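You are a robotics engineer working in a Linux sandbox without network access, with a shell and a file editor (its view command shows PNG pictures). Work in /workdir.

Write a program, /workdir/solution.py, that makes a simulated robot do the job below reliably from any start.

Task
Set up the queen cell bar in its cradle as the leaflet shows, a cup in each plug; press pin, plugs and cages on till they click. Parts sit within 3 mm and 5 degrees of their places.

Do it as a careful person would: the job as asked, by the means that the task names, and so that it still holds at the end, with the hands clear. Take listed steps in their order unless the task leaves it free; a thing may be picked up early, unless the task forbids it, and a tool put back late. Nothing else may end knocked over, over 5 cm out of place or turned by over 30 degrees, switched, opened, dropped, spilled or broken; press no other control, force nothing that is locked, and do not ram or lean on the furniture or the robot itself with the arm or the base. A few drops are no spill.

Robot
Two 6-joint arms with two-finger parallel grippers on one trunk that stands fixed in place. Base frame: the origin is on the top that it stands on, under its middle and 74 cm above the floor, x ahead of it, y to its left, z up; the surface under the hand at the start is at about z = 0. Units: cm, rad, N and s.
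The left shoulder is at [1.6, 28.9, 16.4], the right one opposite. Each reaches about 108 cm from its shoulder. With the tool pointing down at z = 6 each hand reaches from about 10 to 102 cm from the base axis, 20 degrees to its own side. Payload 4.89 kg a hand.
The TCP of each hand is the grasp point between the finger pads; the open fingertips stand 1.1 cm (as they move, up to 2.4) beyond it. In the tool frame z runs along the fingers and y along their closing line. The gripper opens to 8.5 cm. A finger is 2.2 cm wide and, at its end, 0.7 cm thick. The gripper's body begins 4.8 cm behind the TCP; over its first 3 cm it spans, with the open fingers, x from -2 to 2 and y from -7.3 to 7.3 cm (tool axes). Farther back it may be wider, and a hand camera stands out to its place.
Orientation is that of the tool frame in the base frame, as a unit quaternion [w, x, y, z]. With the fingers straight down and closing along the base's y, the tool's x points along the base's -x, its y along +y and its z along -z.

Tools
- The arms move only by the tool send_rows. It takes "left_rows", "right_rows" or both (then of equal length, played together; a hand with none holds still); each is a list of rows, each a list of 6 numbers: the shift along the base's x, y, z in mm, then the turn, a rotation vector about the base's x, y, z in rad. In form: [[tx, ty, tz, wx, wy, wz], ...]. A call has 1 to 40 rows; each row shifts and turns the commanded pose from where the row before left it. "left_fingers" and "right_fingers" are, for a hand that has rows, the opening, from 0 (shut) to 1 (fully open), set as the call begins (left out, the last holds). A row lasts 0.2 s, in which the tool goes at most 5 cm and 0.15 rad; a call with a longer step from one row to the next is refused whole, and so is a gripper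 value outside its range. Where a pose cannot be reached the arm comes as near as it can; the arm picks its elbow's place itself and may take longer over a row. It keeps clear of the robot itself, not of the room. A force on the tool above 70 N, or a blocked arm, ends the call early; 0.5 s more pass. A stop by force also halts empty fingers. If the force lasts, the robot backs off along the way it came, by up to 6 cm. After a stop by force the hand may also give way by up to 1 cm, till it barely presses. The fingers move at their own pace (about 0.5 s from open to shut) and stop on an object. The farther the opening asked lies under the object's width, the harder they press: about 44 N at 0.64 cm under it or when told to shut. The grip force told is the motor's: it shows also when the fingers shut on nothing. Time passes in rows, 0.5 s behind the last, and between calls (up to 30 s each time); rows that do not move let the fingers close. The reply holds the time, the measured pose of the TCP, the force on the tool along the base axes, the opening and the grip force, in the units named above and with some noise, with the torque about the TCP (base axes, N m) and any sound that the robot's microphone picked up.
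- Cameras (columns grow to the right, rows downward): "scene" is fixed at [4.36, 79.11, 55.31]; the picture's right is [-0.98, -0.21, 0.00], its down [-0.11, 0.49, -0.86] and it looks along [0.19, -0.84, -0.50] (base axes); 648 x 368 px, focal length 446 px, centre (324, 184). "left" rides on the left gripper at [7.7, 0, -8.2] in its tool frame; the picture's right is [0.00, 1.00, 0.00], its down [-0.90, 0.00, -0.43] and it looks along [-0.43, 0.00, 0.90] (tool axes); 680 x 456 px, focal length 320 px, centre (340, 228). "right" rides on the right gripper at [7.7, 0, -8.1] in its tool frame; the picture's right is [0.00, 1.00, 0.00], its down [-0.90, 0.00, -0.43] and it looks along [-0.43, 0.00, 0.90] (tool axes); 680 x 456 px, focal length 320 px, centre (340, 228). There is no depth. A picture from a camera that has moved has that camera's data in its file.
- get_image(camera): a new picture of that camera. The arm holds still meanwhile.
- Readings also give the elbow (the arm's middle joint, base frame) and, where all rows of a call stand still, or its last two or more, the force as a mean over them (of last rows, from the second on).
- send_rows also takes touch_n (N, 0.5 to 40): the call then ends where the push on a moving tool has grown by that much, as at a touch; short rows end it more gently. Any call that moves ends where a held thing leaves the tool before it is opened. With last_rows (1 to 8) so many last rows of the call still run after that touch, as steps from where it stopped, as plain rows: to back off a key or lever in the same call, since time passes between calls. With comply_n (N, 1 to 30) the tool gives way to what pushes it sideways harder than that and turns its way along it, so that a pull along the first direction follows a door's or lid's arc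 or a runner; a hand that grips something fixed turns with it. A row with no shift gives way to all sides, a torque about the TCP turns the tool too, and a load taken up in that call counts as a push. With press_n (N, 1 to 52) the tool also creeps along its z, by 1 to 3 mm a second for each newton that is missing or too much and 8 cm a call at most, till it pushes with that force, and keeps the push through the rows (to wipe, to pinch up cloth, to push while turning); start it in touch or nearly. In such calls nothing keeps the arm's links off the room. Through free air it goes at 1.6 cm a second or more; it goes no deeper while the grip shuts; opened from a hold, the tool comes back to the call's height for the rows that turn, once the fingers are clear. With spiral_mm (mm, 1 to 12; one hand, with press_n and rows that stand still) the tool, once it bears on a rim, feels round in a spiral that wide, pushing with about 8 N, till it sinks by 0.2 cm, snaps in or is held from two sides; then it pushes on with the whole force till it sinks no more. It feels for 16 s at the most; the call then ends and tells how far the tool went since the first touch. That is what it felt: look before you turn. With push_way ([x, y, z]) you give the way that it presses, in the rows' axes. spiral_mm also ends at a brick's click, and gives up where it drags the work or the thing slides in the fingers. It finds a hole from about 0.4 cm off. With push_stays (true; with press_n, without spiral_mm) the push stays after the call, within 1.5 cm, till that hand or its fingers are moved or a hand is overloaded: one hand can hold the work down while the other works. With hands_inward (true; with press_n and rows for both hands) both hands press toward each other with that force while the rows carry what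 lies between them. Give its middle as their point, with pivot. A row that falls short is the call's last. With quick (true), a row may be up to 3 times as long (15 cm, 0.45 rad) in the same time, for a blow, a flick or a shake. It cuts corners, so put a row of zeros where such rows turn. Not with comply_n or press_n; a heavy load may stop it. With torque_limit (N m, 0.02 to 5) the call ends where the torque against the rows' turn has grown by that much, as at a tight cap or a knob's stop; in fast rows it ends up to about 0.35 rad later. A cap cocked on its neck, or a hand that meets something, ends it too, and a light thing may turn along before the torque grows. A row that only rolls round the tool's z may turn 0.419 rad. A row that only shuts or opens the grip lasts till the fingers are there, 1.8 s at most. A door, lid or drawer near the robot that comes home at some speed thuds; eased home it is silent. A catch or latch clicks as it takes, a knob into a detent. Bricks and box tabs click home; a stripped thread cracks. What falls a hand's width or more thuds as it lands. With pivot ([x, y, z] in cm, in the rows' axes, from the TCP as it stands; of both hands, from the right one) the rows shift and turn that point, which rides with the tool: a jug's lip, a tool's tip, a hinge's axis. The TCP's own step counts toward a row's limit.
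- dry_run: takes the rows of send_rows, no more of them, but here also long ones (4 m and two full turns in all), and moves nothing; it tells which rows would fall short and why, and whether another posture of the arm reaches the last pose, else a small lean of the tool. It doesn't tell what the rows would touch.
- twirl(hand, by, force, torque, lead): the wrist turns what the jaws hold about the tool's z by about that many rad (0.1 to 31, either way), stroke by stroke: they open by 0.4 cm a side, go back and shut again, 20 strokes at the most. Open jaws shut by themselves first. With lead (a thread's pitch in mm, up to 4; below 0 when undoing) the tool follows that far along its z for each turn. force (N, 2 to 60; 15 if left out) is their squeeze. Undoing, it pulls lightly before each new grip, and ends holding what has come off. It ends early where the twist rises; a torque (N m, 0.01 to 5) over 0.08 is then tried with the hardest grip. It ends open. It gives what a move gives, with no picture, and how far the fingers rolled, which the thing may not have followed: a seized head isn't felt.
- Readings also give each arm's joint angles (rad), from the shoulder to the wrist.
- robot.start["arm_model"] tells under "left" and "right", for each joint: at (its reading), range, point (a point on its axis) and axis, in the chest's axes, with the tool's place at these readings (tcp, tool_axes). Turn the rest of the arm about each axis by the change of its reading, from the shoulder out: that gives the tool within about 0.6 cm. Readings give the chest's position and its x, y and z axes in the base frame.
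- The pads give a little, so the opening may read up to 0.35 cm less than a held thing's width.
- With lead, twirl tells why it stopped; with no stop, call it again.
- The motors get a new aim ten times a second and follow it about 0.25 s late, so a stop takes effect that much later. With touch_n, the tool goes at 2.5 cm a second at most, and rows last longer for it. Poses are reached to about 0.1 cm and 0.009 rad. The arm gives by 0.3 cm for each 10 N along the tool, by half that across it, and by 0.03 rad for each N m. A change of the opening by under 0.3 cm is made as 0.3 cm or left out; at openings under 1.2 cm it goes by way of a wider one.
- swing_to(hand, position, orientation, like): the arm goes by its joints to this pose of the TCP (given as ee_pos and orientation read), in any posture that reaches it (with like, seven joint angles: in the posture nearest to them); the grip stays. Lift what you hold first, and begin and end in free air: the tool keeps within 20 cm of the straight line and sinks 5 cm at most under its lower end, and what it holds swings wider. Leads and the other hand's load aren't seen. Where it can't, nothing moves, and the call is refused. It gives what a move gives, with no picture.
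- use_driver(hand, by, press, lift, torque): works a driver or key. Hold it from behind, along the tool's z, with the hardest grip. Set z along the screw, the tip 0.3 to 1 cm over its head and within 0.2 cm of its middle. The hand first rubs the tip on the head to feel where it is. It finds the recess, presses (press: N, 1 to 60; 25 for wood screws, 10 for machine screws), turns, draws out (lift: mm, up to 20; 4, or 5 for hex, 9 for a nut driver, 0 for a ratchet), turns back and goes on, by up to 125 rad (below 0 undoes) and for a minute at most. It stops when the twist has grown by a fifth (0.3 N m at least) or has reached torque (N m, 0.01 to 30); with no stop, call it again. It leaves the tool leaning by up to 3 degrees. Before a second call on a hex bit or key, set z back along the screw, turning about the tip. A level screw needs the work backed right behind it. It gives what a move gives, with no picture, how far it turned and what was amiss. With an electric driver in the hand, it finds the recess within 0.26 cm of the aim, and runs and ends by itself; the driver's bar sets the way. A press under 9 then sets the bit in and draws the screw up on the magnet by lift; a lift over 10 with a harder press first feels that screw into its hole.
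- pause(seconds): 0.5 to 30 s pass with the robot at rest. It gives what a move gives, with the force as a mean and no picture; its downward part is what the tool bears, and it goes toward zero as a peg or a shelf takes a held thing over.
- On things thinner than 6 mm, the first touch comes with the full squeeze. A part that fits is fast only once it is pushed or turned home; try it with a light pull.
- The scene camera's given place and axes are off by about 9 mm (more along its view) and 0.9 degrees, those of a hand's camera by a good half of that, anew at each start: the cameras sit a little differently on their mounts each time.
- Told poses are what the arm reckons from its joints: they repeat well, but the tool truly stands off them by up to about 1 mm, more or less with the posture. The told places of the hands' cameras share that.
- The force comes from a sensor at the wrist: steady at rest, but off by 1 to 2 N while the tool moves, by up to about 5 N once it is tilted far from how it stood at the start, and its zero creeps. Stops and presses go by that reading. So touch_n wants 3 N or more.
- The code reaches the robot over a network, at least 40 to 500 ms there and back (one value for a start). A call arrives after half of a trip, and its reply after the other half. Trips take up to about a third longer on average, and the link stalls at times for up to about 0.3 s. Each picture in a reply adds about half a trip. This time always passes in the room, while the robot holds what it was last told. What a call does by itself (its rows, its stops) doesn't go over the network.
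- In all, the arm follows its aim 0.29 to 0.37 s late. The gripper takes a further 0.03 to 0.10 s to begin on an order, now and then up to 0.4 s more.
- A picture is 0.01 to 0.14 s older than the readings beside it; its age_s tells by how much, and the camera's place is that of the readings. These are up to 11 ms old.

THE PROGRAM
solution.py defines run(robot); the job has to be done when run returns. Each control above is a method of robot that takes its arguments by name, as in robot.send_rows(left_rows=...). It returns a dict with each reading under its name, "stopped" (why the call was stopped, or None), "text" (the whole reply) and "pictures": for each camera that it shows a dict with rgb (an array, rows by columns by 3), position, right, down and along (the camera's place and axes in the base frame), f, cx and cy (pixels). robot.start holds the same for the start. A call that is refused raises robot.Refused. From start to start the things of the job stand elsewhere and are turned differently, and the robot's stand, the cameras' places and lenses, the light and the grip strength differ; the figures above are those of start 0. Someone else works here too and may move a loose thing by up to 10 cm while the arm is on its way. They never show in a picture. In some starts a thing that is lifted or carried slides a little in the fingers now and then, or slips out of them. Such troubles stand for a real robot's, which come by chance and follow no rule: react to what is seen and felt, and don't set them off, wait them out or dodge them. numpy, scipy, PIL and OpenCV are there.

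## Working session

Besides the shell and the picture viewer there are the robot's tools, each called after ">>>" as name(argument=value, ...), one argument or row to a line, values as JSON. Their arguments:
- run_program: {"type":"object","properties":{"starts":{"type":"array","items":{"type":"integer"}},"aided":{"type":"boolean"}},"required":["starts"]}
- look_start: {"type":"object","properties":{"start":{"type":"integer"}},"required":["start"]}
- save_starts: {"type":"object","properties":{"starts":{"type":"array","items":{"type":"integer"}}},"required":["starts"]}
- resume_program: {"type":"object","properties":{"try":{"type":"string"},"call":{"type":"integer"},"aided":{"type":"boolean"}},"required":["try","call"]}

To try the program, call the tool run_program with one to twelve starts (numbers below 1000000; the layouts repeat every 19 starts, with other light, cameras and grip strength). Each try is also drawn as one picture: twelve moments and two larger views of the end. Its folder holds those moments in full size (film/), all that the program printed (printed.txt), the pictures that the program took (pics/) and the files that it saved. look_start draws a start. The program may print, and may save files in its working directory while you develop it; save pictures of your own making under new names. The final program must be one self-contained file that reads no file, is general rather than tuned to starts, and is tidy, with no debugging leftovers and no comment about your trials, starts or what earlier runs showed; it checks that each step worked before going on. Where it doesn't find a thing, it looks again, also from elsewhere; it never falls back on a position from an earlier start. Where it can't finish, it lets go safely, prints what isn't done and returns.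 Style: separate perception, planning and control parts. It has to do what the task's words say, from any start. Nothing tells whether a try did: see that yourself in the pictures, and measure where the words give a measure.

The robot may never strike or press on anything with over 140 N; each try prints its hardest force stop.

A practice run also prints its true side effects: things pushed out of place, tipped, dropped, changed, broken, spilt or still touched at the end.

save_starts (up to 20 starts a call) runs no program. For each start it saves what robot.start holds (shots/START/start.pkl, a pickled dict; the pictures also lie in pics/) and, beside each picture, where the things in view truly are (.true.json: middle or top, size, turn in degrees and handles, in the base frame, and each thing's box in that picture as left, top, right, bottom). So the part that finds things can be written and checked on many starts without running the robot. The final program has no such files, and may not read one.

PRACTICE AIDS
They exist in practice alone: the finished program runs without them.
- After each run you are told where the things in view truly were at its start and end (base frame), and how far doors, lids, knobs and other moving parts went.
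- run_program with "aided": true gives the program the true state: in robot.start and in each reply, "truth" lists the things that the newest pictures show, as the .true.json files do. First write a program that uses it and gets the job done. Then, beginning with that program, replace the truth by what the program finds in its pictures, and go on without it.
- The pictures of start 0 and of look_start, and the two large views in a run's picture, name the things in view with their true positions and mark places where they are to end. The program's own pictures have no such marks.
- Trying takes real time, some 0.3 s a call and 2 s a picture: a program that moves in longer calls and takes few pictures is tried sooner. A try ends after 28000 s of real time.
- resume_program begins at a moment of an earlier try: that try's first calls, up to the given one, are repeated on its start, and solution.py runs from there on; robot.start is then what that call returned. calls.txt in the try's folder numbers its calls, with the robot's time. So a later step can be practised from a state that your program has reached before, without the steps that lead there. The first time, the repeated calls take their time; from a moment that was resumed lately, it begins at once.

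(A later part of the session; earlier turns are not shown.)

View /workdir/v/m.jpg

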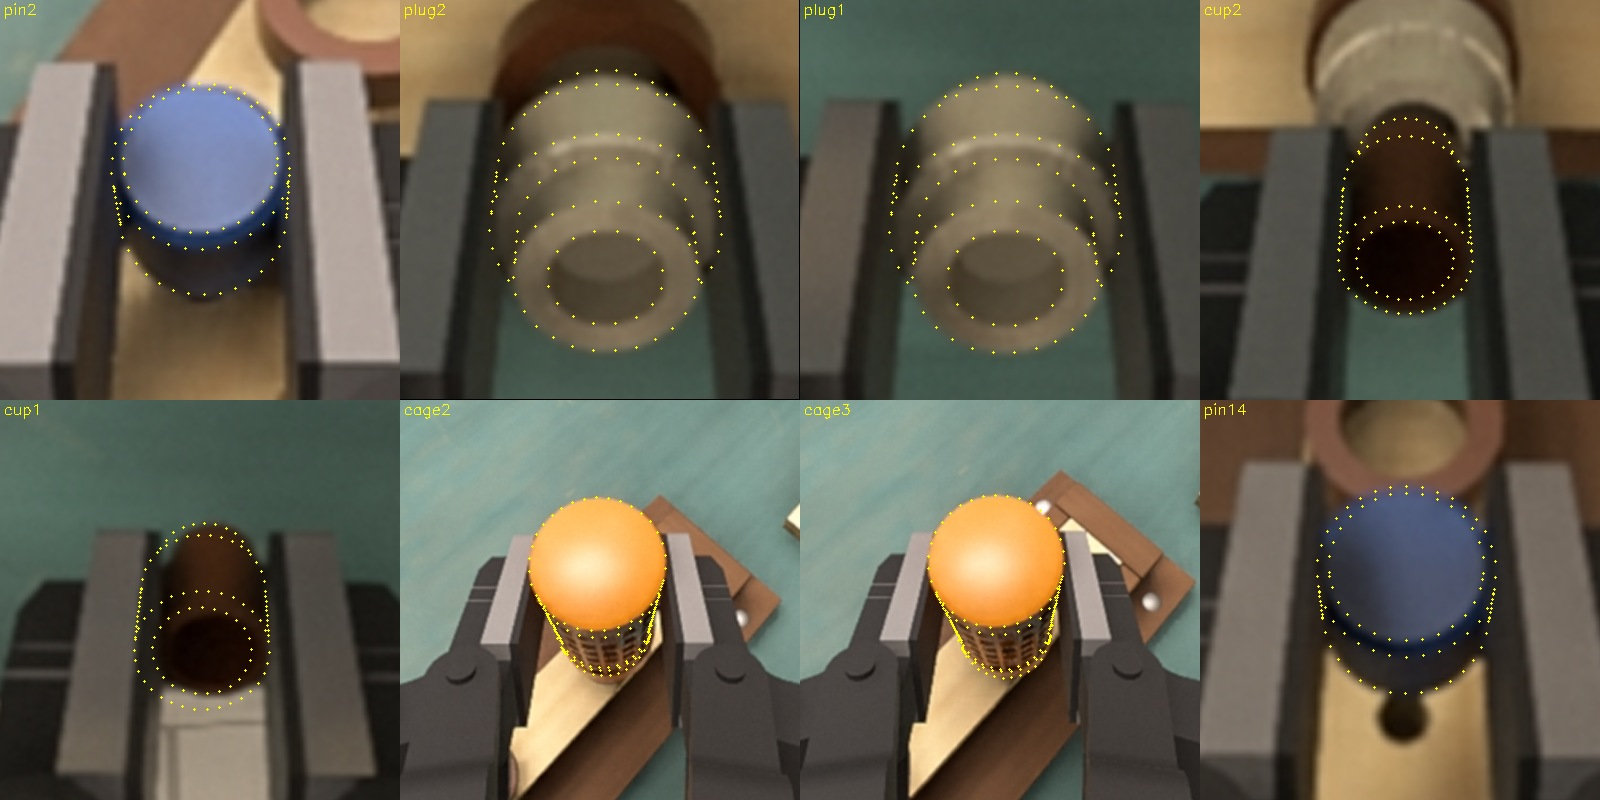

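```bash
cd /workdir; ls; wc -l src/*.py; cat src/a_head.py src/b_view.py
```

```text
__pycache__
build.py
cal0.npy
core.py
core0.py
dev.py
devlib.py
exp_close.py
exp_survey.py
fit_cradle.py
fit_cradle2.py
fit_dims.py
fit_fing.py
fit_parts.py
lib0.py
lib1.py
mont.py
pics
rec.py
runs
rv.py
shots
solution.py
src
start0
t1.py
t2.py
t3.py
t4.py
t5.py
t6.py
t7.py
t7b.py
t8.py
v
  331 src/a_head.py
  193 src/b_view.py
  240 src/c_find.py
  160 src/c_world.py
   87 src/d_kin.py
  130 src/e_plan.py
  232 src/f_grasp.py
  151 src/g_ctrl.py
  347 src/h_job.py
 1871 total
"""Sets up the queen cell bar: bar into the cradle, then pin, plugs, cups and cages.

Lengths are in cm, angles in rad, forces in N.  The file has five parts:
shapes (what the things and the hand look like), perception (pictures to
poses), planning (grasps and paths that touch nothing), control (the arms)
and the job itself.
"""
import contextlib
import functools
import itertools
from dataclasses import dataclass

import cv2
import numpy as np
from scipy.spatial import cKDTree
from scipy.spatial.transform import Rotation

# =============================================================================
# Shapes
# =============================================================================

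UP = np.array([0.0, 0.0, 1.0])
TOOL_DOWN = np.diag([-1.0, 1.0, -1.0])
UPRIGHT, LYING, INVERTED = 1, 0, -1


def turn(vector):
    return Rotation.from_rotvec(vector).as_matrix()


def unit(vector):
    return vector / (np.linalg.norm(vector, axis=-1, keepdims=True) + 1e-12)


def wrap(angle):
    return (angle + np.pi) % (2 * np.pi) - np.pi


def heading(yaw):
    return np.array([np.cos(yaw), np.sin(yaw), 0.0])


def tool_axes(yaw, tilt=0.0, roll=0.0):
    """Tool orientation; a positive tilt raises the camera's side of the hand."""
    return Rotation.from_euler("ZYX", [yaw, tilt, roll]).as_matrix() @ TOOL_DOWN


def tool_angles(axes):
    return Rotation.from_matrix(axes @ TOOL_DOWN).as_euler("ZYX")


@dataclass(eq=False)
class Pose:
    p: np.ndarray
    R: np.ndarray

    def __matmul__(self, other):
        return Pose(self.p + self.R @ other.p, self.R @ other.R)

    def inverse(self):
        return Pose(-self.R.T @ self.p, self.R.T)

    def apply(self, points):
        return points @ self.R.T + self.p

    def shifted(self, shift):
        return Pose(self.p + shift, self.R)

    def is_near(self, other, distance, angle):
        return np.linalg.norm(self.p - other.p) < distance and np.sum(self.R * other.R) > 1 + 2 * np.cos(angle)

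    @property
    def axis(self):
        return self.R[:, 2]

    @property
    def yaw(self):
        return np.arctan2(self.R[1, 0], self.R[0, 0])


def level_pose(x, y, z, yaw=0.0):
    return Pose(np.array([x, y, z], float), turn(UP * yaw))


def axis_pose(foot, axis):
    """Pose of a round part from the middle of its foot and its axis."""
    z = unit(np.asarray(axis, float))
    y = unit(np.cross(UP, z)) if abs(z[2]) < 0.999 else unit(np.cross(z, [1.0, 0.0, 0.0]))
    return Pose(np.asarray(foot, float), np.column_stack([np.cross(y, z), y, z]))


def stacked(poses):
    return np.array([pose.p for pose in poses]), np.array([pose.R for pose in poses])


def circle(x, radius, z, count):
    """Points and tangents of a level circle."""
    a = (np.arange(count) + 0.5) * 2 * np.pi / count
    c, s = np.cos(a), np.sin(a)
    return np.column_stack([x + radius * c, radius * s, np.full(count, z)]), np.column_stack([-s, c, 0 * c])


def segment(a, b, pitch):
    """Points and tangents of a straight edge, without its ends."""
    a, b = np.array(a, float), np.array(b, float)
    count = int(np.linalg.norm(b - a) / pitch) + 1
    t = 0.05 + 0.9 * (np.arange(count)[:, None] + 0.5) / count
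    return a + t * (b - a), np.tile(unit(b - a), (count, 1))


def corners(box):
    return np.array(list(itertools.product(*zip(*box))), float)


class Shape:
    """A union of boxes (two corners) and upright cylinders (x, radius, from z, to z), with round edges (x, radius, z)."""

    def __init__(self, name, boxes=(), cylinders=(), rings=(), pitch=0.25):
        self.name, self.boxes, self.cylinders, self.pitch = name, boxes, cylinders, pitch
        self.solids = [corners(box) for box in boxes]
        self.solids += [np.vstack([circle(x, r, z, 24)[0] for z in ends]) for x, r, *ends in cylinders]
        self.rims = [segment(a, b, pitch) for box in boxes
                     for a, b in itertools.combinations(corners(box), 2) if np.sum(a != b) == 1]
        self.rims += [circle(x, r, z, max(12, int(2 * np.pi * r / pitch))) for x, r, z in rings]
        self.cloud = self.surface_points()

    def surface_points(self, pitch=0.35):
        def steps(a, b):
            return np.linspace(a, b, int((b - a) / pitch) + 2)

        points = []
        for lo, hi in self.boxes:
            grid = np.stack(np.meshgrid(*map(steps, lo, hi)), axis=-1).reshape(-1, 3)
            points.append(grid[((grid == hi) | (grid == lo)).any(1)])
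        for x, r, *ends in self.cylinders:
            rings = [(r, z) for z in steps(*ends)] + [(q, z) for q in steps(0, r)[:-1] for z in ends]
            points += [circle(x, q, z, int(2 * np.pi * q / pitch) + 2)[0] for q, z in rings]
        return np.vstack(points)

    def hides(self, points, eye):
        """Which points, in the shape's frame, the shape hides from the eye."""
        rays = eye - points
        rays[np.abs(rays) < 1e-9] = 1e-9
        hidden = np.zeros(len(points), bool)
        for lo, hi in self.boxes:
            a, b = (np.add(lo, 0.01) - points) / rays, (np.subtract(hi, 0.01) - points) / rays
            hidden |= np.minimum(a, b).max(1).clip(0) < np.maximum(a, b).min(1)
        square = (rays[:, :2] ** 2).sum(1)
        for x, r, bottom, top in self.cylinders:
            offset = points[:, :2] - (x, 0)
            middle = -(offset * rays[:, :2]).sum(1) / square
            half = np.sqrt((middle ** 2 - ((offset ** 2).sum(1) - (r - 0.01) ** 2) / square).clip(0))
            a, b = (bottom - 0.001 - points[:, 2]) / rays[:, 2], (top - 0.002 - points[:, 2]) / rays[:, 2]
            enter, leave = np.maximum(np.minimum(a, b), middle - half), np.minimum(np.maximum(a, b), middle + half)
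            hidden |= enter.clip(0.002) < leave
        return hidden

    def edges(self, eye):
        """Points and tangents of the edges and outlines that the eye can see."""
        lines = list(self.rims)
        for x, r, bottom, top in self.cylinders:
            bearing = np.arctan2(eye[1], eye[0] - x)
            spread = np.arccos(min(1, r / (np.hypot(eye[0] - x, eye[1]) + 1e-9)))
            for side in (bearing - spread, bearing + spread):
                foot = r * heading(side) + (x, 0, 0)
                lines.append(segment(foot + bottom * UP, foot + top * UP, self.pitch))
        points, tangents = (np.vstack(column) for column in zip(*lines))
        seen = ~self.hides(points, eye)
        return points[seen], tangents[seen]


class RoundPart(Shape):
    """A small part, round about z, which runs from its foot to its top.

    profile: radius and z of its corners.  mouth: the same for its opening.
    band: from which z to which the fingers take it.  floor: the lowest z for
    a fingertip while it goes home.  home: its foot's height over the bar's
    underside when seated.  hover: how far over that it is clear of all.
    squeeze: how far under its width the fingers are set.  press: the force
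    that seats it.  stances: how it can rest on the table, the usual way first.
    """

    def __init__(self, name, colour, profile, mouth, band, floor, home, hover, squeeze, press, clicks, stances):
        self.radius, self.length = max(r for r, _ in profile), profile[-1][1]
        cylinders = [(0, min(a[0], b[0]), a[1], b[1]) for a, b in zip(profile, profile[1:]) if b[1] > a[1]]
        super().__init__(name, cylinders=cylinders, rings=[(0, *ring) for ring in profile + mouth],
                         pitch=0.18 * self.radius)
        self.colour, self.band, self.floor, self.home, self.hover = colour, band, floor, home, hover
        self.squeeze, self.press, self.clicks, self.stances = squeeze, press, clicks, stances
        self.width = 2 * max(r for r, z in profile if z == band[1])
        self.middle = UP * self.length / 2
        self.spheres = np.array([(0, 0, z, 1.15 * self.radius) for z in np.linspace(
            0.6 * self.radius, self.length - 0.6 * self.radius, round(self.length / self.radius))])

    def resting(self, stance, x, y, yaw=0.0, level=0.0):
        """Its pose on a level surface, given its middle and, if it lies, the way to its top."""
        axis = heading(yaw) if stance == LYING else stance * UP
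        height = self.radius if stance == LYING else self.length / 2
        return axis_pose(np.array([x, y, level + height]) - axis * self.length / 2, axis)


class Bar(Shape):
    """The cell bar: x along it, z up from its underside."""

    RINGS = (-9.5, -3.5, 3.5, 9.5)

    def __init__(self):
        super().__init__("bar", boxes=[((-14.5, -1.25, 0), (14.5, 1.25, 1.0))],
                         cylinders=[(x, 1.25, 1.0, 1.8) for x in self.RINGS],
                         rings=[(x, *ring) for x in self.RINGS for ring in ((1.25, 1.0), (1.25, 1.8), (0.82, 1.8))]
                         + [(0, 0.3, 1.0)], pitch=0.4)
        self.colour, self.width, self.squeeze, self.press, self.clicks = "cream", 2.5, 0.7, 12, False
        self.floor, self.home, self.hover, self.stances = 0.15, 0.0, 3.0, (UPRIGHT,)
        self.middle = 0.9 * UP
        self.spheres = np.array([(x, y, 0.9, 1.0) for x in np.linspace(-13.7, 13.7, 24) for y in (-0.4, 0.4)])

    @staticmethod
    def resting(stance, x, y, yaw=0.0):
        return level_pose(x, y, 0, yaw)


class Leaflet:
    """The standing leaflet: x along its lower edge, y toward its reader."""

    def __init__(self):
        profile = np.array([(9.65, 0), (-3.9, 26.5), (-9.65, 0)])
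        self.solids = [np.array([(x, y, z) for x in (-21, 21) for y, z in profile])]
        shares = np.linspace(0, 1, 40)[:, None]
        slopes = np.vstack([foot + shares * (profile[1] - foot) for foot in profile[::2]])
        ends = np.vstack([np.linspace(a, b, 20) for a, b in zip(slopes[:40], slopes[40:])])
        self.cloud = np.array([(x, *point) for x in np.linspace(-21, 21, 56) for point in slopes]
                              + [(x, *point) for x in (-21, 21) for point in ends])


def cradle_boxes():
    boxes = [((-16.96, -3.78, 0.25), (16.96, 3.78, 1.0)), ((-14.54, -0.99, 1.0), (14.54, 0.99, 2.6))]
    for end in (1, -1):
        spans = [((14.54, -2.16), (15.95, 2.16)), ((12.62, 1.3), (14.54, 2.16)), ((12.62, -2.16), (14.54, -1.3))]
        for (x0, y0), (x1, y1) in spans:
            boxes.append(((min(end * x0, end * x1), y0, 1.0), (max(end * x0, end * x1), y1, 3.43)))
    return boxes


LEAFLET = Leaflet()
CRADLE = Shape("cradle", boxes=cradle_boxes(), pitch=0.6)
RAIL_TOP = 2.6
BAR = Bar()
PIN = RoundPart("pin", "blue", [(0.18, 0), (0.29, 0.12), (0.29, 0.8), (0.79, 0.8), (0.79, 1.9), (0.68, 2.0)], [],
                band=(0.8, 1.9), floor=0.88, home=0.2, hover=3.5, squeeze=0.7, press=25, clicks=True,
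                stances=(LYING, INVERTED))
PLUG = RoundPart("plug", "cream", [(0.8, 0), (0.8, 0.7), (1.05, 0.7), (1.05, 1.55), (0.8, 1.55), (0.8, 2.2)],
                 [(0.5, 2.2)], band=(0.7, 1.55), floor=0.9, home=1.1, hover=3.0, squeeze=0.8, press=25, clicks=True,
                 stances=(UPRIGHT, LYING, INVERTED))
CUP = RoundPart("cup", "brown", [(0.36, 0), (0.47, 0.12), (0.47, 0.62), (0.59, 0.62), (0.59, 1.7)], [(0.43, 1.7)],
                band=(0.62, 1.7), floor=0.8, home=2.7, hover=3.0, squeeze=0.25, press=6, clicks=False,
                stances=(UPRIGHT, LYING, INVERTED))
CAGE = RoundPart("cage", "orange", [(1.5, 0), (1.5, 1.38), (1.43, 1.38), (1.43, 6.5), (1.43, 7.22)], [(1.3, 0)],
                 band=(1.38, 7.22), floor=3.6, home=1.0, hover=5.5, squeeze=0.7, press=25, clicks=True,
                 stances=(LYING, UPRIGHT, INVERTED))


@dataclass(eq=False)
class Thing:
    shape: Shape
    pose: Pose
    detail: float = 0.0  # pixels per cm in the picture that the pose is from

    @property
    def stance(self):
        return round(self.pose.axis[2])

    @property
    def middle(self):
        return self.pose.apply(self.shape.middle)

    @property
    def cloud(self):
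        return self.pose.apply(self.shape.cloud)

    @property
    def spheres(self):
        return np.column_stack([self.pose.apply(self.shape.spheres[:, :3]), self.shape.spheres[:, 3]])

    def overlaps(self, other):
        a, b = self.spheres[:, None], other.spheres
        return (np.linalg.norm(a[..., :3] - b[:, :3], axis=2) < 0.65 * (a[..., 3] + b[:, 3])).any()


def fingertip(opening):
    """How far the fingertips stand beyond the TCP; the fingers swing on parallel links."""
    return np.sqrt(5.7 ** 2 - (0.5 * opening - 0.65) ** 2) - 3.32


PAD_HALF_WIDTH = 1.1
FULL_OPENING = 8.5
CAMERA_MOUNT = Pose(np.array([7.7, 0.0, -8.1]), Rotation.from_euler("zyx", [np.pi / 2, -0.445, 0]).as_matrix())


def hand_spheres(opening):
    """Rows of x, y, z, radius in the tool frame: (the two pads, the rest of the hand)."""
    tip, gap = fingertip(opening), opening / 2
    pads, rest = [], []
    for side in (1, -1):
        pads += [(x, side * (gap + y), tip, 0.0) for x in (-1.1, 0, 1.1) for y in (0, 0.72)]
        pads += [(x, side * (gap + 0.36), tip - z, 0.37) for x in (-0.75, 0, 0.75) for z in (0.37, 1, 1.7, 2.5, 3.3)]
        pads += [(x, side * (gap + y), tip - z, 0.55) for x in (-0.3, 0.3) for y, z in ((0.7, 1.5), (0.9, 2.4), (1, 3.3))]
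        joint, knuckle = np.array([gap + 1.5, tip - 4.8]), np.array([5.8, -7.4])
        for y, z in np.linspace(joint, knuckle, 4):
            rest += [(x, side * y, z, 1.5) for x in (-0.5, 0.5)]
        rest += [(0, side * 2.6, -6.9, 2.2), (0, side * 4.2, -9.2, 2.2)]
    rest += [(0, 0, -6.9, 2.2), (0, 0, -10.6, 4.0), (0, 0, -13.0, 4.2)]
    rest += [(8.4, 0, -9.6, 2.3), (5.3, 0, -11.3, 1.6), (-4.0, 0, -9.4, 1.9), (-4.0, 0, -11.6, 1.9)]
    return np.array(pads), np.array(rest)


def finger_solids(opening):
    """Corners, in the tool frame, of convex solids that cover the fingers and their links."""
    tip, gap = fingertip(opening), opening / 2
    solids = []
    for side in ((1, 1, 1), (1, -1, 1)):
        pad = corners(((-1.15, gap, tip - 3.8), (1.15, gap + 0.75, tip)))
        back = corners(((-0.9, gap + 0.3, tip - 5.6), (0.9, gap + 2.0, tip - 2.6)))
        joint = corners(((-1.0, gap + 0.6, tip - 5.8), (1.0, gap + 2.3, tip - 4.1)))
        knuckle = corners(((-1.0, 4.8, -8.2), (1.0, 7.0, -6.6)))
        link = corners(((-2.0, 0.6, -8.2), (2.0, 2.4, -7.0)))
        solids += [np.vstack(parts) * side for parts in ((pad,), (pad[::2], back, pad[1::2] * (0.7, 1, 1) + (0, 0.3, -0.6)),
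                                                         (joint, knuckle), (joint, link))]
    return solids


BALL = unit(np.array([v for v in itertools.product((-1, 0, 1), repeat=3) if any(v)], float)) * 1.1


# =============================================================================
# Perception
# =============================================================================

class Camera:
    """What is learnt about a hand camera: how it sits, how high its arm truly stands, its colours."""

    def __init__(self):
        self.correction = Pose(np.zeros(3), np.eye(3))
        self.lift = np.zeros(3)
        self.table_tone = None


class View:
    """One picture, with its pixels sorted by colour."""

    def __init__(self, picture, camera, tool, opening, robot_spheres):
        axes = np.column_stack([picture["right"], picture["down"], picture["along"]])
        self.told = Pose(np.array(picture["position"], float), Rotation.from_matrix(axes).as_matrix())
        self.camera, self.tool, self.opening, self.robot_spheres = camera, tool, opening, robot_spheres
        self.focal, self.centre = picture["f"], np.array([picture["cx"], picture["cy"]]) - 0.5
        rgb = np.asarray(picture["rgb"], np.float32)
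        self.size = rgb.shape[:2]
        self.lab = cv2.cvtColor(cv2.GaussianBlur(rgb, (0, 0), 0.6) / 255, cv2.COLOR_RGB2Lab) * np.float32([1, 1.5, 1])
        self.colours = self.sort_colours(cv2.GaussianBlur(rgb, (0, 0), 0.8))
        self.robot_mask = None, None

    def sort_colours(self, rgb):
        """Colours are told by their ratios, measured against the table's."""
        log = np.log(rgb + 8)
        ratios = log[..., [0, 2]] - log[..., [1]]
        if self.camera.table_tone is None:
            lit = ratios[rgb[..., 1] > 0.8 * np.median(rgb[..., 1])]
            self.camera.table_tone = np.median(lit[lit[:, 0] < np.percentile(lit[:, 0], 10) + 0.08], axis=0)
        red, blue = np.moveaxis(ratios - self.camera.table_tone, 2, 0)
        self.blueness = blue
        table = (red < 0.15) & (np.abs(blue) < 0.27)
        light = rgb[..., 1] / (np.median(rgb[..., 1][table]) if table.any() else 100)
        orange = (blue < -0.55) & (red > 0.55)
        brown = (red + 0.5 * blue > 0.36) & (red > 0.38) & ~orange
        plain = ~table & ~orange & ~brown & (blue < 0.27)
        cream = plain & ((light > 0.85) | (light > 0.45) & (blue < -0.1))
        return {"table": table, "blue": blue >= 0.27, "orange": orange, "brown": brown,
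                "cream": cream, "dark": plain & ~cream}

    @property
    def blocked(self):
        """Pixels that the fingers or the arms may cover."""
        if self.robot_mask[0] is not self.camera.correction:
            self.robot_mask = self.camera.correction, self.draw_robot()
        return self.robot_mask[1]

    def draw_robot(self):
        mask = np.zeros(self.size, np.uint8)
        for solid in finger_solids(self.opening):
            self.fill(mask, self.tool.apply(solid))
        mask = cv2.dilate(mask, np.ones((9, 9), np.uint8))
        local = self.pose.inverse().apply(self.robot_spheres[:, :3])
        for centre, depth, radius in zip(self.robot_spheres[:, :3], local[:, 2], self.robot_spheres[:, 3]):
            if depth > radius + 1:
                self.fill(mask, centre + radius * BALL)
        return mask > 0

    @property
    def pose(self):
        return (self.told @ self.camera.correction).shifted(self.camera.lift)

    def project(self, points, pose=None):
        pose = pose or self.pose
        local = (points - pose.p) @ pose.R
        return self.focal * local[..., :2] / local[..., 2:].clip(0.3) + self.centre

    def on_level(self, pixels, z):
        """Where the rays of these pixels meet the level z."""
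        flat = (np.asarray(pixels, float) - self.centre) / self.focal
        pose = self.pose
        rays = np.concatenate([flat, np.ones(flat.shape[:-1] + (1,))], axis=-1) @ pose.R.T
        return pose.p + rays * (z - pose.p[2]) / np.minimum(rays[..., 2:], -1e-3)

    def scale_at(self, point):
        """Pixels per cm."""
        return self.focal / max(1.0, (point - self.pose.p) @ self.pose.axis)

    def detail_at(self, point):
        """Pixels per cm of table top, foreshortening included."""
        return self.scale_at(point) * unit(self.pose.p - point)[2]

    def inside(self, pixels, margin=2):
        return ((pixels > margin) & (pixels < np.array(self.size[::-1]) - 1 - margin)).all(-1)

    def read(self, mask, pixels):
        columns, rows = np.moveaxis(np.clip(np.rint(pixels), 0, np.array(self.size[::-1]) - 1).astype(int), -1, 0)
        return mask[rows, columns]

    def shows(self, points):
        pixels = self.project(points)
        return self.inside(pixels) & ~self.read(self.blocked, pixels)

    def fill(self, mask, solid):
        """Paints a convex solid, given by its corners, into a mask."""
        pose = self.pose
        depth = (solid - pose.p) @ pose.axis - 1.0
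        front, back = solid[depth > 0], solid[depth <= 0]
        if not len(front):
            return
        near, far = depth[depth > 0, None, None], depth[None, depth <= 0, None]
        cut = (front[:, None] + (back[None] - front[:, None]) * near / (near - far)).reshape(-1, 3)
        hull = cv2.convexHull(np.rint(8 * self.project(np.vstack([front, cut]))).astype(np.int32))
        cv2.fillConvexPoly(mask, hull, 1, shift=3)

    def silhouette(self, things, grown=0):
        mask = np.zeros(self.size, np.uint8)
        for thing in things:
            for solid in thing.shape.solids:
                self.fill(mask, thing.pose.apply(solid))
        return cv2.dilate(mask, np.ones((2 * grown + 1,) * 2, np.uint8)) > 0

    def sample(self, pixels):
        grid = pixels.reshape(len(pixels), -1, 2).astype(np.float32)
        values = cv2.remap(self.lab, grid, None, cv2.INTER_LINEAR, borderMode=cv2.BORDER_REPLICATE)
        return values.reshape(pixels.shape[:-1] + (3,))


def perpendicular(directions):
    return unit(directions)[..., ::-1] * (-1, 1)


class EdgeMatch:
    """The edges of a thing's model, each paired with the nearest strong edge in a picture."""

    def __init__(self, view, thing, reach, blocked, shift=0.0):
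        self.view = view
        points, tangents = thing.shape.edges(thing.pose.inverse().apply(view.pose.p))
        pixels = view.project(thing.pose.apply(points))
        normals = perpendicular(view.project(thing.pose.apply(points + 0.01 * tangents)) - pixels)
        pixels = pixels + shift
        self.expected = len(points)
        seen = view.inside(pixels, 3) & ~view.read(blocked, pixels)
        self.points, self.normals, pixels = points[seen], normals[seen], pixels[seen]
        self.offsets, self.strength = self.search(pixels, reach) if seen.any() else (np.zeros(0), np.zeros(0))
        self.found = pixels + self.offsets[:, None] * self.normals
        self.weights = (self.strength / 5).clip(0, 1) * (self.strength > 1.2)

    def search(self, pixels, reach):
        steps = np.arange(-reach - 1, reach + 1.01, 0.5)
        across = pixels[:, None] + steps[:, None] * self.normals[:, None]
        along = perpendicular(self.normals)[:, None]
        profile = sum(self.view.sample(across + k * along) for k in (-1, 0, 1)) / 3
        slope = np.linalg.norm(profile[:, 2:] - profile[:, :-2], axis=2)
        before, here, after = slope[:, :-2], slope[:, 1:-1], slope[:, 2:]
        merit = np.sqrt(here) * ((here >= before) & (here >= after)) * np.exp(-(steps[2:-2] / reach) ** 2)
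        best = np.arange(len(pixels)), merit.argmax(1)
        between = 0.25 * (before - after)[best] / np.minimum((before - 2 * here + after)[best], -1e-6)
        return steps[2:-2][best[1]] + between.clip(-0.5, 0.5), here[best] * (merit[best] > 0)

    def errors(self, pose, camera_pose=None):
        pixels = self.view.project(pose.apply(self.points), camera_pose)
        return ((pixels - self.found) * self.normals).sum(1) * self.weights

    @property
    def support(self):
        """For each edge point, from 0 to 1, how well the picture bears it out."""
        return self.weights * np.exp(-(self.offsets / 1.2) ** 2)


def improve(errors, x, prior, spread, scale):
    """One Gauss-Newton step in which errors well over the scale count little."""
    base = errors(x)
    slopes = np.column_stack([(errors(x + step) - base) / 1e-4 for step in 1e-4 * np.eye(len(x))])
    step = np.zeros(len(x))
    for _ in range(8):
        weighted = slopes.T / (1 + ((base + slopes @ step) / scale) ** 2)
        step = -np.linalg.solve(weighted @ slopes + np.diag(spread ** -2.0), weighted @ base + (x - prior) / spread ** 2)
    return x + step


def refine(views, shape, pose_of, start, spread, reaches, blocked=None):
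    """Moves a model, by the parameters of pose_of, till its edges lie on the pictures' edges."""
    x = np.array(start, float)
    blocked = blocked or [view.blocked for view in views]
    for reach in reaches:
        matches = [EdgeMatch(view, Thing(shape, pose_of(x)), reach, mask) for view, mask in zip(views, blocked)]

        def errors(y):
            pose = pose_of(y)
            return np.concatenate([match.errors(pose) for match in matches])

        x = improve(errors, x, start, np.array(spread, float), max(0.5, reach / 3))
    return x, [EdgeMatch(view, Thing(shape, pose_of(x)), 2, mask) for view, mask in zip(views, blocked)]
```

```bash
cd /workdir; cat src/c_find.py
```

```text
def disc(size):
    return cv2.getStructuringElement(cv2.MORPH_ELLIPSE, (int(size) // 2 * 2 + 1,) * 2)


def opened(mask, size):
    return cv2.morphologyEx(mask.astype(np.uint8), cv2.MORPH_OPEN, disc(size)) > 0


def closed(mask, size):
    return cv2.morphologyEx(mask.astype(np.uint8), cv2.MORPH_CLOSE, disc(size)) > 0


def grown(mask, size):
    return cv2.dilate(mask.astype(np.uint8), disc(size)) > 0


class TableMap:
    """A grid over the table top, for gathering what several pictures show of it."""

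    PITCH = 0.4
    POINTS = np.stack(np.meshgrid(np.arange(-14, 90, PITCH), np.arange(-76, 76, PITCH), [0.0], indexing="ij"), -1)[:, :, 0]

    @classmethod
    def share(cls, views, masks, z=0.0):
        """For each cell, in what share of the views that see it the mask is set."""
        hits, seen = 0, 0
        for view, mask in zip(views, masks):
            pixels = view.project(cls.POINTS + z * UP)
            shown = view.inside(pixels) & ~view.read(view.blocked, pixels)
            hits, seen = hits + (shown & view.read(mask, pixels)), seen + shown
        return hits / np.maximum(seen, 1)

    @classmethod
    def oblongs(cls, evidence, length, width, yaws, allowed=True):
        """Yields the merit and pose of oblongs that are full of evidence with none round them, best first."""
        steps = cls.PITCH * np.arange(-(half := int(np.hypot(length, width) / 2 / cls.PITCH) + 6), half + 1)
        merits = []
        for yaw in yaws:
            along = np.abs(steps[:, None] * np.cos(yaw) + steps * np.sin(yaw)) - length / 2
            across = np.abs(steps * np.cos(yaw) - steps[:, None] * np.sin(yaw)) - width / 2
            out = np.maximum(along, across)
            inner, border = (out < 0) & (out > -2), (out > 0) & (out < 1.6)
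            kernel = inner / inner.sum() - border / border.sum()
            merits.append(cv2.filter2D(evidence.astype(np.float32), -1, kernel, borderType=cv2.BORDER_REPLICATE))
        merit, turned = np.where(allowed, np.max(merits, axis=0), -1), np.argmax(merits, axis=0)
        while True:
            cell = np.unravel_index(merit.argmax(), merit.shape)
            yield merit[cell], level_pose(*cls.POINTS[cell], yaws[turned[cell]])
            merit[np.linalg.norm(cls.POINTS - cls.POINTS[cell], axis=2) < 3] = -1


def find_cradle(views):
    brown = TableMap.share(views, [view.colours["brown"] for view in views], 1.2)
    merit, pose = next(TableMap.oblongs(brown, 34.5, 8, np.radians(np.arange(0, 180, 2))))
    return pose if merit > 0.5 else None


def best_shift(view, thing, mask, reach):
    """The shift in pixels that lays a thing's silhouette best on a mask."""
    model = view.silhouette([thing])[reach:-reach, reach:-reach].astype(np.float32)
    evidence = np.where(view.blocked, 0, np.where(mask, 1, -1)).astype(np.float32)
    column, row = cv2.minMaxLoc(cv2.matchTemplate(evidence, model, cv2.TM_CCORR))[3]
    return np.array([column, row]) - reach


def calibrate(views, cradle):
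    """Finds from several views of the cradle how their camera sits, and where the cradle is.

    Each view may also stand off a little by itself, as the arm's told poses do.
    Returns the cradle's pose and the share of its edges that the pictures bear out.
    """
    camera = views[0].camera
    spread = np.r_[3, 3, 0.1, 0.02, [0.6] * 3, [0.012] * 3, [0.01] * 3 * len(views)]
    x = prior = np.r_[cradle.p[:2], cradle.yaw, np.zeros(len(spread) - 3)]

    def unpack(y):
        return level_pose(y[0], y[1], 0, y[2]), y[3] * UP, Pose(y[4:7], turn(y[7:10])), y[10:].reshape(-1, 3)

    def errors(y):
        pose, lift, correction, offsets = unpack(y)
        return np.concatenate([match.errors(pose, (match.view.told @ correction).shifted(lift + offset))
                               for match, offset in zip(matches, offsets)])

    pose, camera.lift, camera.correction, offsets = unpack(x)
    for reach, scale, by_colour in [(7, 30, True), (6, 3, True), (5, 1.5, True), (4, 1, False)] + [(2.5, 0.5, False)] * 3:
        matches = []
        for view, offset in zip(views, offsets):
            thing = Thing(CRADLE, pose.shifted(-offset))
            shift = best_shift(view, thing, view.colours["brown"], 50) if by_colour else 0.0
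            matches.append(EdgeMatch(view, thing, reach, view.blocked, shift))
        x = improve(errors, x, prior, spread, scale)
        pose, camera.lift, camera.correction, offsets = unpack(x)
    return pose, np.concatenate([match.support for match in matches]).mean()


def find_leaflet(views):
    free = TableMap.share(views, [view.colours["table"] for view in views]) > 0
    x, y, _ = np.moveaxis(TableMap.POINTS, 2, 0)
    merit, pose = next(TableMap.oblongs(~free, 42, 19.3, np.radians(np.arange(66, 115, 1.5)),
                                        (x > 45) & (x < 75) & (np.abs(y) < 42)))
    return Thing(LEAFLET, pose) if merit > 0.3 else None


def fit_bar(views, pose, level, reaches=(5, 4, 3, 2, 2), blocked=None):
    """The bar lying level near this pose, and how well the pictures bear it out."""
    def pose_of(x):
        return level_pose(x[0], x[1], level, x[2])

    x, matches = refine(views, BAR, pose_of, [*pose.p[:2], pose.yaw], [1, 1, 0.1], reaches, blocked)
    support = np.concatenate([match.support for match in matches])
    on_rings = np.concatenate([match.points[:, 2] > 1.5 for match in matches])
    quality = min(support[on_rings].mean(), support.mean()) if on_rings.sum() > 20 else 0.0
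    return Thing(BAR, pose_of(x), views[0].detail_at(pose.p)), quality


def find_bar(views):
    wood = TableMap.share(views, [view.colours["cream"] | view.colours["brown"] for view in views], 0.9)
    places = TableMap.oblongs(wood, 29.2, 2.7, np.radians(np.arange(0, 180, 1.5)))
    for merit, pose in itertools.islice(places, 8):
        if merit > 0.4:
            fits = [fit_bar(views, pose.shifted(along * pose.R[:, 0]), 0.0) for along in (-1.4, -0.7, 0, 0.7, 1.4)]
            bar, quality = max(fits, key=lambda fit: fit[1])
            if quality > 0.5:
                return bar
    return None


DIRECTIONS = np.array([heading(a)[:2] for a in np.arange(24) * np.pi / 12])


def part_masks(view, shape):
    """Yields masks in which such a part may stand out, ever stricter so as to part it from neighbours."""
    colours, blue = view.colours, view.blueness
    if shape is PIN:
        yield colours["blue"]
        yield blue > 0.18
    elif shape is PLUG:
        for limit in (-1, -0.22, -0.18, -0.14):
            yield opened(colours["cream"] & (blue > limit), 3)
    elif shape is CUP:
        yield ~colours["table"] & ~opened(colours["cream"], 3) & ~colours["blue"] | colours["brown"]
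        yield closed(colours["brown"], 5)
    else:
        yield opened(closed(~colours["table"], 5), 5)
        for limit in (-0.3, -0.42, -0.55, -0.75):
            yield opened(closed(~colours["table"] & (blue < limit), 7), 5)


def patches(view, shape, mask, ignored):
    """Yields the pixels of each whole patch of the mask that has this part's size and colour."""
    count, labels, stats, centres = cv2.connectedComponentsWithStats((mask & ~ignored).astype(np.uint8))
    for i in range(1, count):
        left, top, width, height, area = stats[i]
        scale = view.scale_at(view.on_level(centres[i], shape.radius))
        if scale < 4.5 or not 1.4 * shape.radius ** 2 < area / scale ** 2 < 4.5 * shape.radius * shape.length:
            continue
        if not view.inside(np.array([(left, top), (left + width, top + height)]), 3).all():
            continue
        window = np.s_[top - 4:top + height + 4, left - 4:left + width + 4]
        patch = labels[window] == i
        ring = grown(patch, 9) & ~grown(patch, 5)
        least_share = {CAGE: 0.08, CUP: 0.15}.get(shape, 0.5)
        if (view.colours[shape.colour][window][patch].mean() > least_share
                and view.colours["table"][window][ring].mean() > 0.4
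                and not view.blocked[window][grown(patch, 3)].any()):
            yield np.argwhere(patch)[:, ::-1] + (left - 4, top - 4)


def outline_guesses(view, shape, pixels):
    """The resting poses whose outlines are most like the patch's, as (misfit in cm, stance, x, y, yaw)."""
    reach = (pixels @ DIRECTIONS.T).max(0)
    centre = 2 * (reach @ DIRECTIONS) / len(DIRECTIONS)
    hull = np.vstack(shape.solids)
    guesses = {}
    for stance in shape.stances:
        height = shape.resting(stance, 0, 0).apply(shape.middle)[2]
        first = view.on_level(centre, height)
        scale = view.scale_at(first)
        for yaw in np.arange(36) * np.pi / 18 if stance == LYING else [0.0]:
            gaps = reach - (view.project(shape.resting(stance, *first[:2], yaw).apply(hull)) @ DIRECTIONS.T).max(0)
            shift = 2 * (gaps @ DIRECTIONS) / len(DIRECTIONS)
            gaps = gaps - DIRECTIONS @ shift
            misfit = np.sqrt(np.mean((gaps - np.clip(gaps.mean(), -1, 1)) ** 2)) / scale
            guesses.setdefault(stance, []).append((misfit, stance, *view.on_level(centre + shift, height)[:2], yaw))
    best = [min(options) for options in guesses.values()]
    lying = min(guesses[LYING])
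    return best + [min(guess for guess in guesses[LYING] if abs(wrap(guess[4] - lying[4])) > 2.6)]


def lattice_contrast(view, thing):
    """Above zero if a cage's plain band lies at the end where this pose has it."""
    eye = thing.pose.inverse().apply(view.pose.p)
    around = np.arctan2(eye[1], eye[0]) + np.linspace(-0.75, 0.75, 21)
    ring = 1.45 * np.array([heading(a) for a in around])
    roughness = []
    for heights in (np.linspace(0.55, 1.05, 5), CAGE.length - np.linspace(0.55, 1.05, 5)):
        values = view.sample(view.project(thing.pose.apply(ring + heights[:, None, None] * UP)))
        roughness.append(np.linalg.norm(values[:, 4:] + values[:, :-4] - 2 * values[:, 2:-2], axis=2).mean())
    return np.log((roughness[1] + 0.5) / (roughness[0] + 0.5))


def fit_resting(view, shape, stance, x, y, yaw, blocked, reaches=(3, 2, 2)):
    """A round part resting near this place, and the match of its edges."""
    def pose_of(v):
        return shape.resting(stance, *v)

    v, (match,) = refine([view], shape, pose_of, [x, y, yaw], [0.5, 0.5, 0.3], reaches, [blocked])
    return Thing(shape, pose_of(v), view.detail_at(pose_of(v).p)), match


def explain(view, shape, pixels, ignored):
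    """The resting part that best explains a patch, or None."""
    guesses = outline_guesses(view, shape, pixels)
    scale = view.scale_at(np.r_[guesses[0][2:4], shape.radius])
    allowed = 0.05 * shape.radius + 0.02 * shape.length + 0.5 / scale
    best, best_merit = None, -0.2
    for misfit, stance, x, y, yaw in guesses:
        if misfit > allowed:
            continue
        thing, match = fit_resting(view, shape, stance, x, y, yaw, ignored)
        usual = stance == shape.stances[0]
        merit = (match.support - 0.4).sum() / len(shape.rims[0][0]) / 4 - misfit / allowed + usual * (0.2 + 4 / scale) + 0.2
        if shape is CAGE and stance == LYING:
            merit += lattice_contrast(view, thing)
        if len(match.points) > (0.7 if usual else 0.8) * match.expected and match.support.mean() > 0.4 and merit > best_merit:
            best, best_merit = thing, merit
    return best


def find_parts(view, ignored):
    """The round parts that lie free on the table in one picture."""
    found, taken = [], np.zeros(view.size, bool)
    for shape in (CAGE, PIN, PLUG, CUP):
        for mask in part_masks(view, shape):
            for pixels in patches(view, shape, mask, ignored):
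                thing = view.read(taken, pixels).mean() < 0.5 and explain(view, shape, pixels, ignored)
                if thing:
                    found.append(thing)
                    taken |= view.silhouette([thing], 1)
    return found
```

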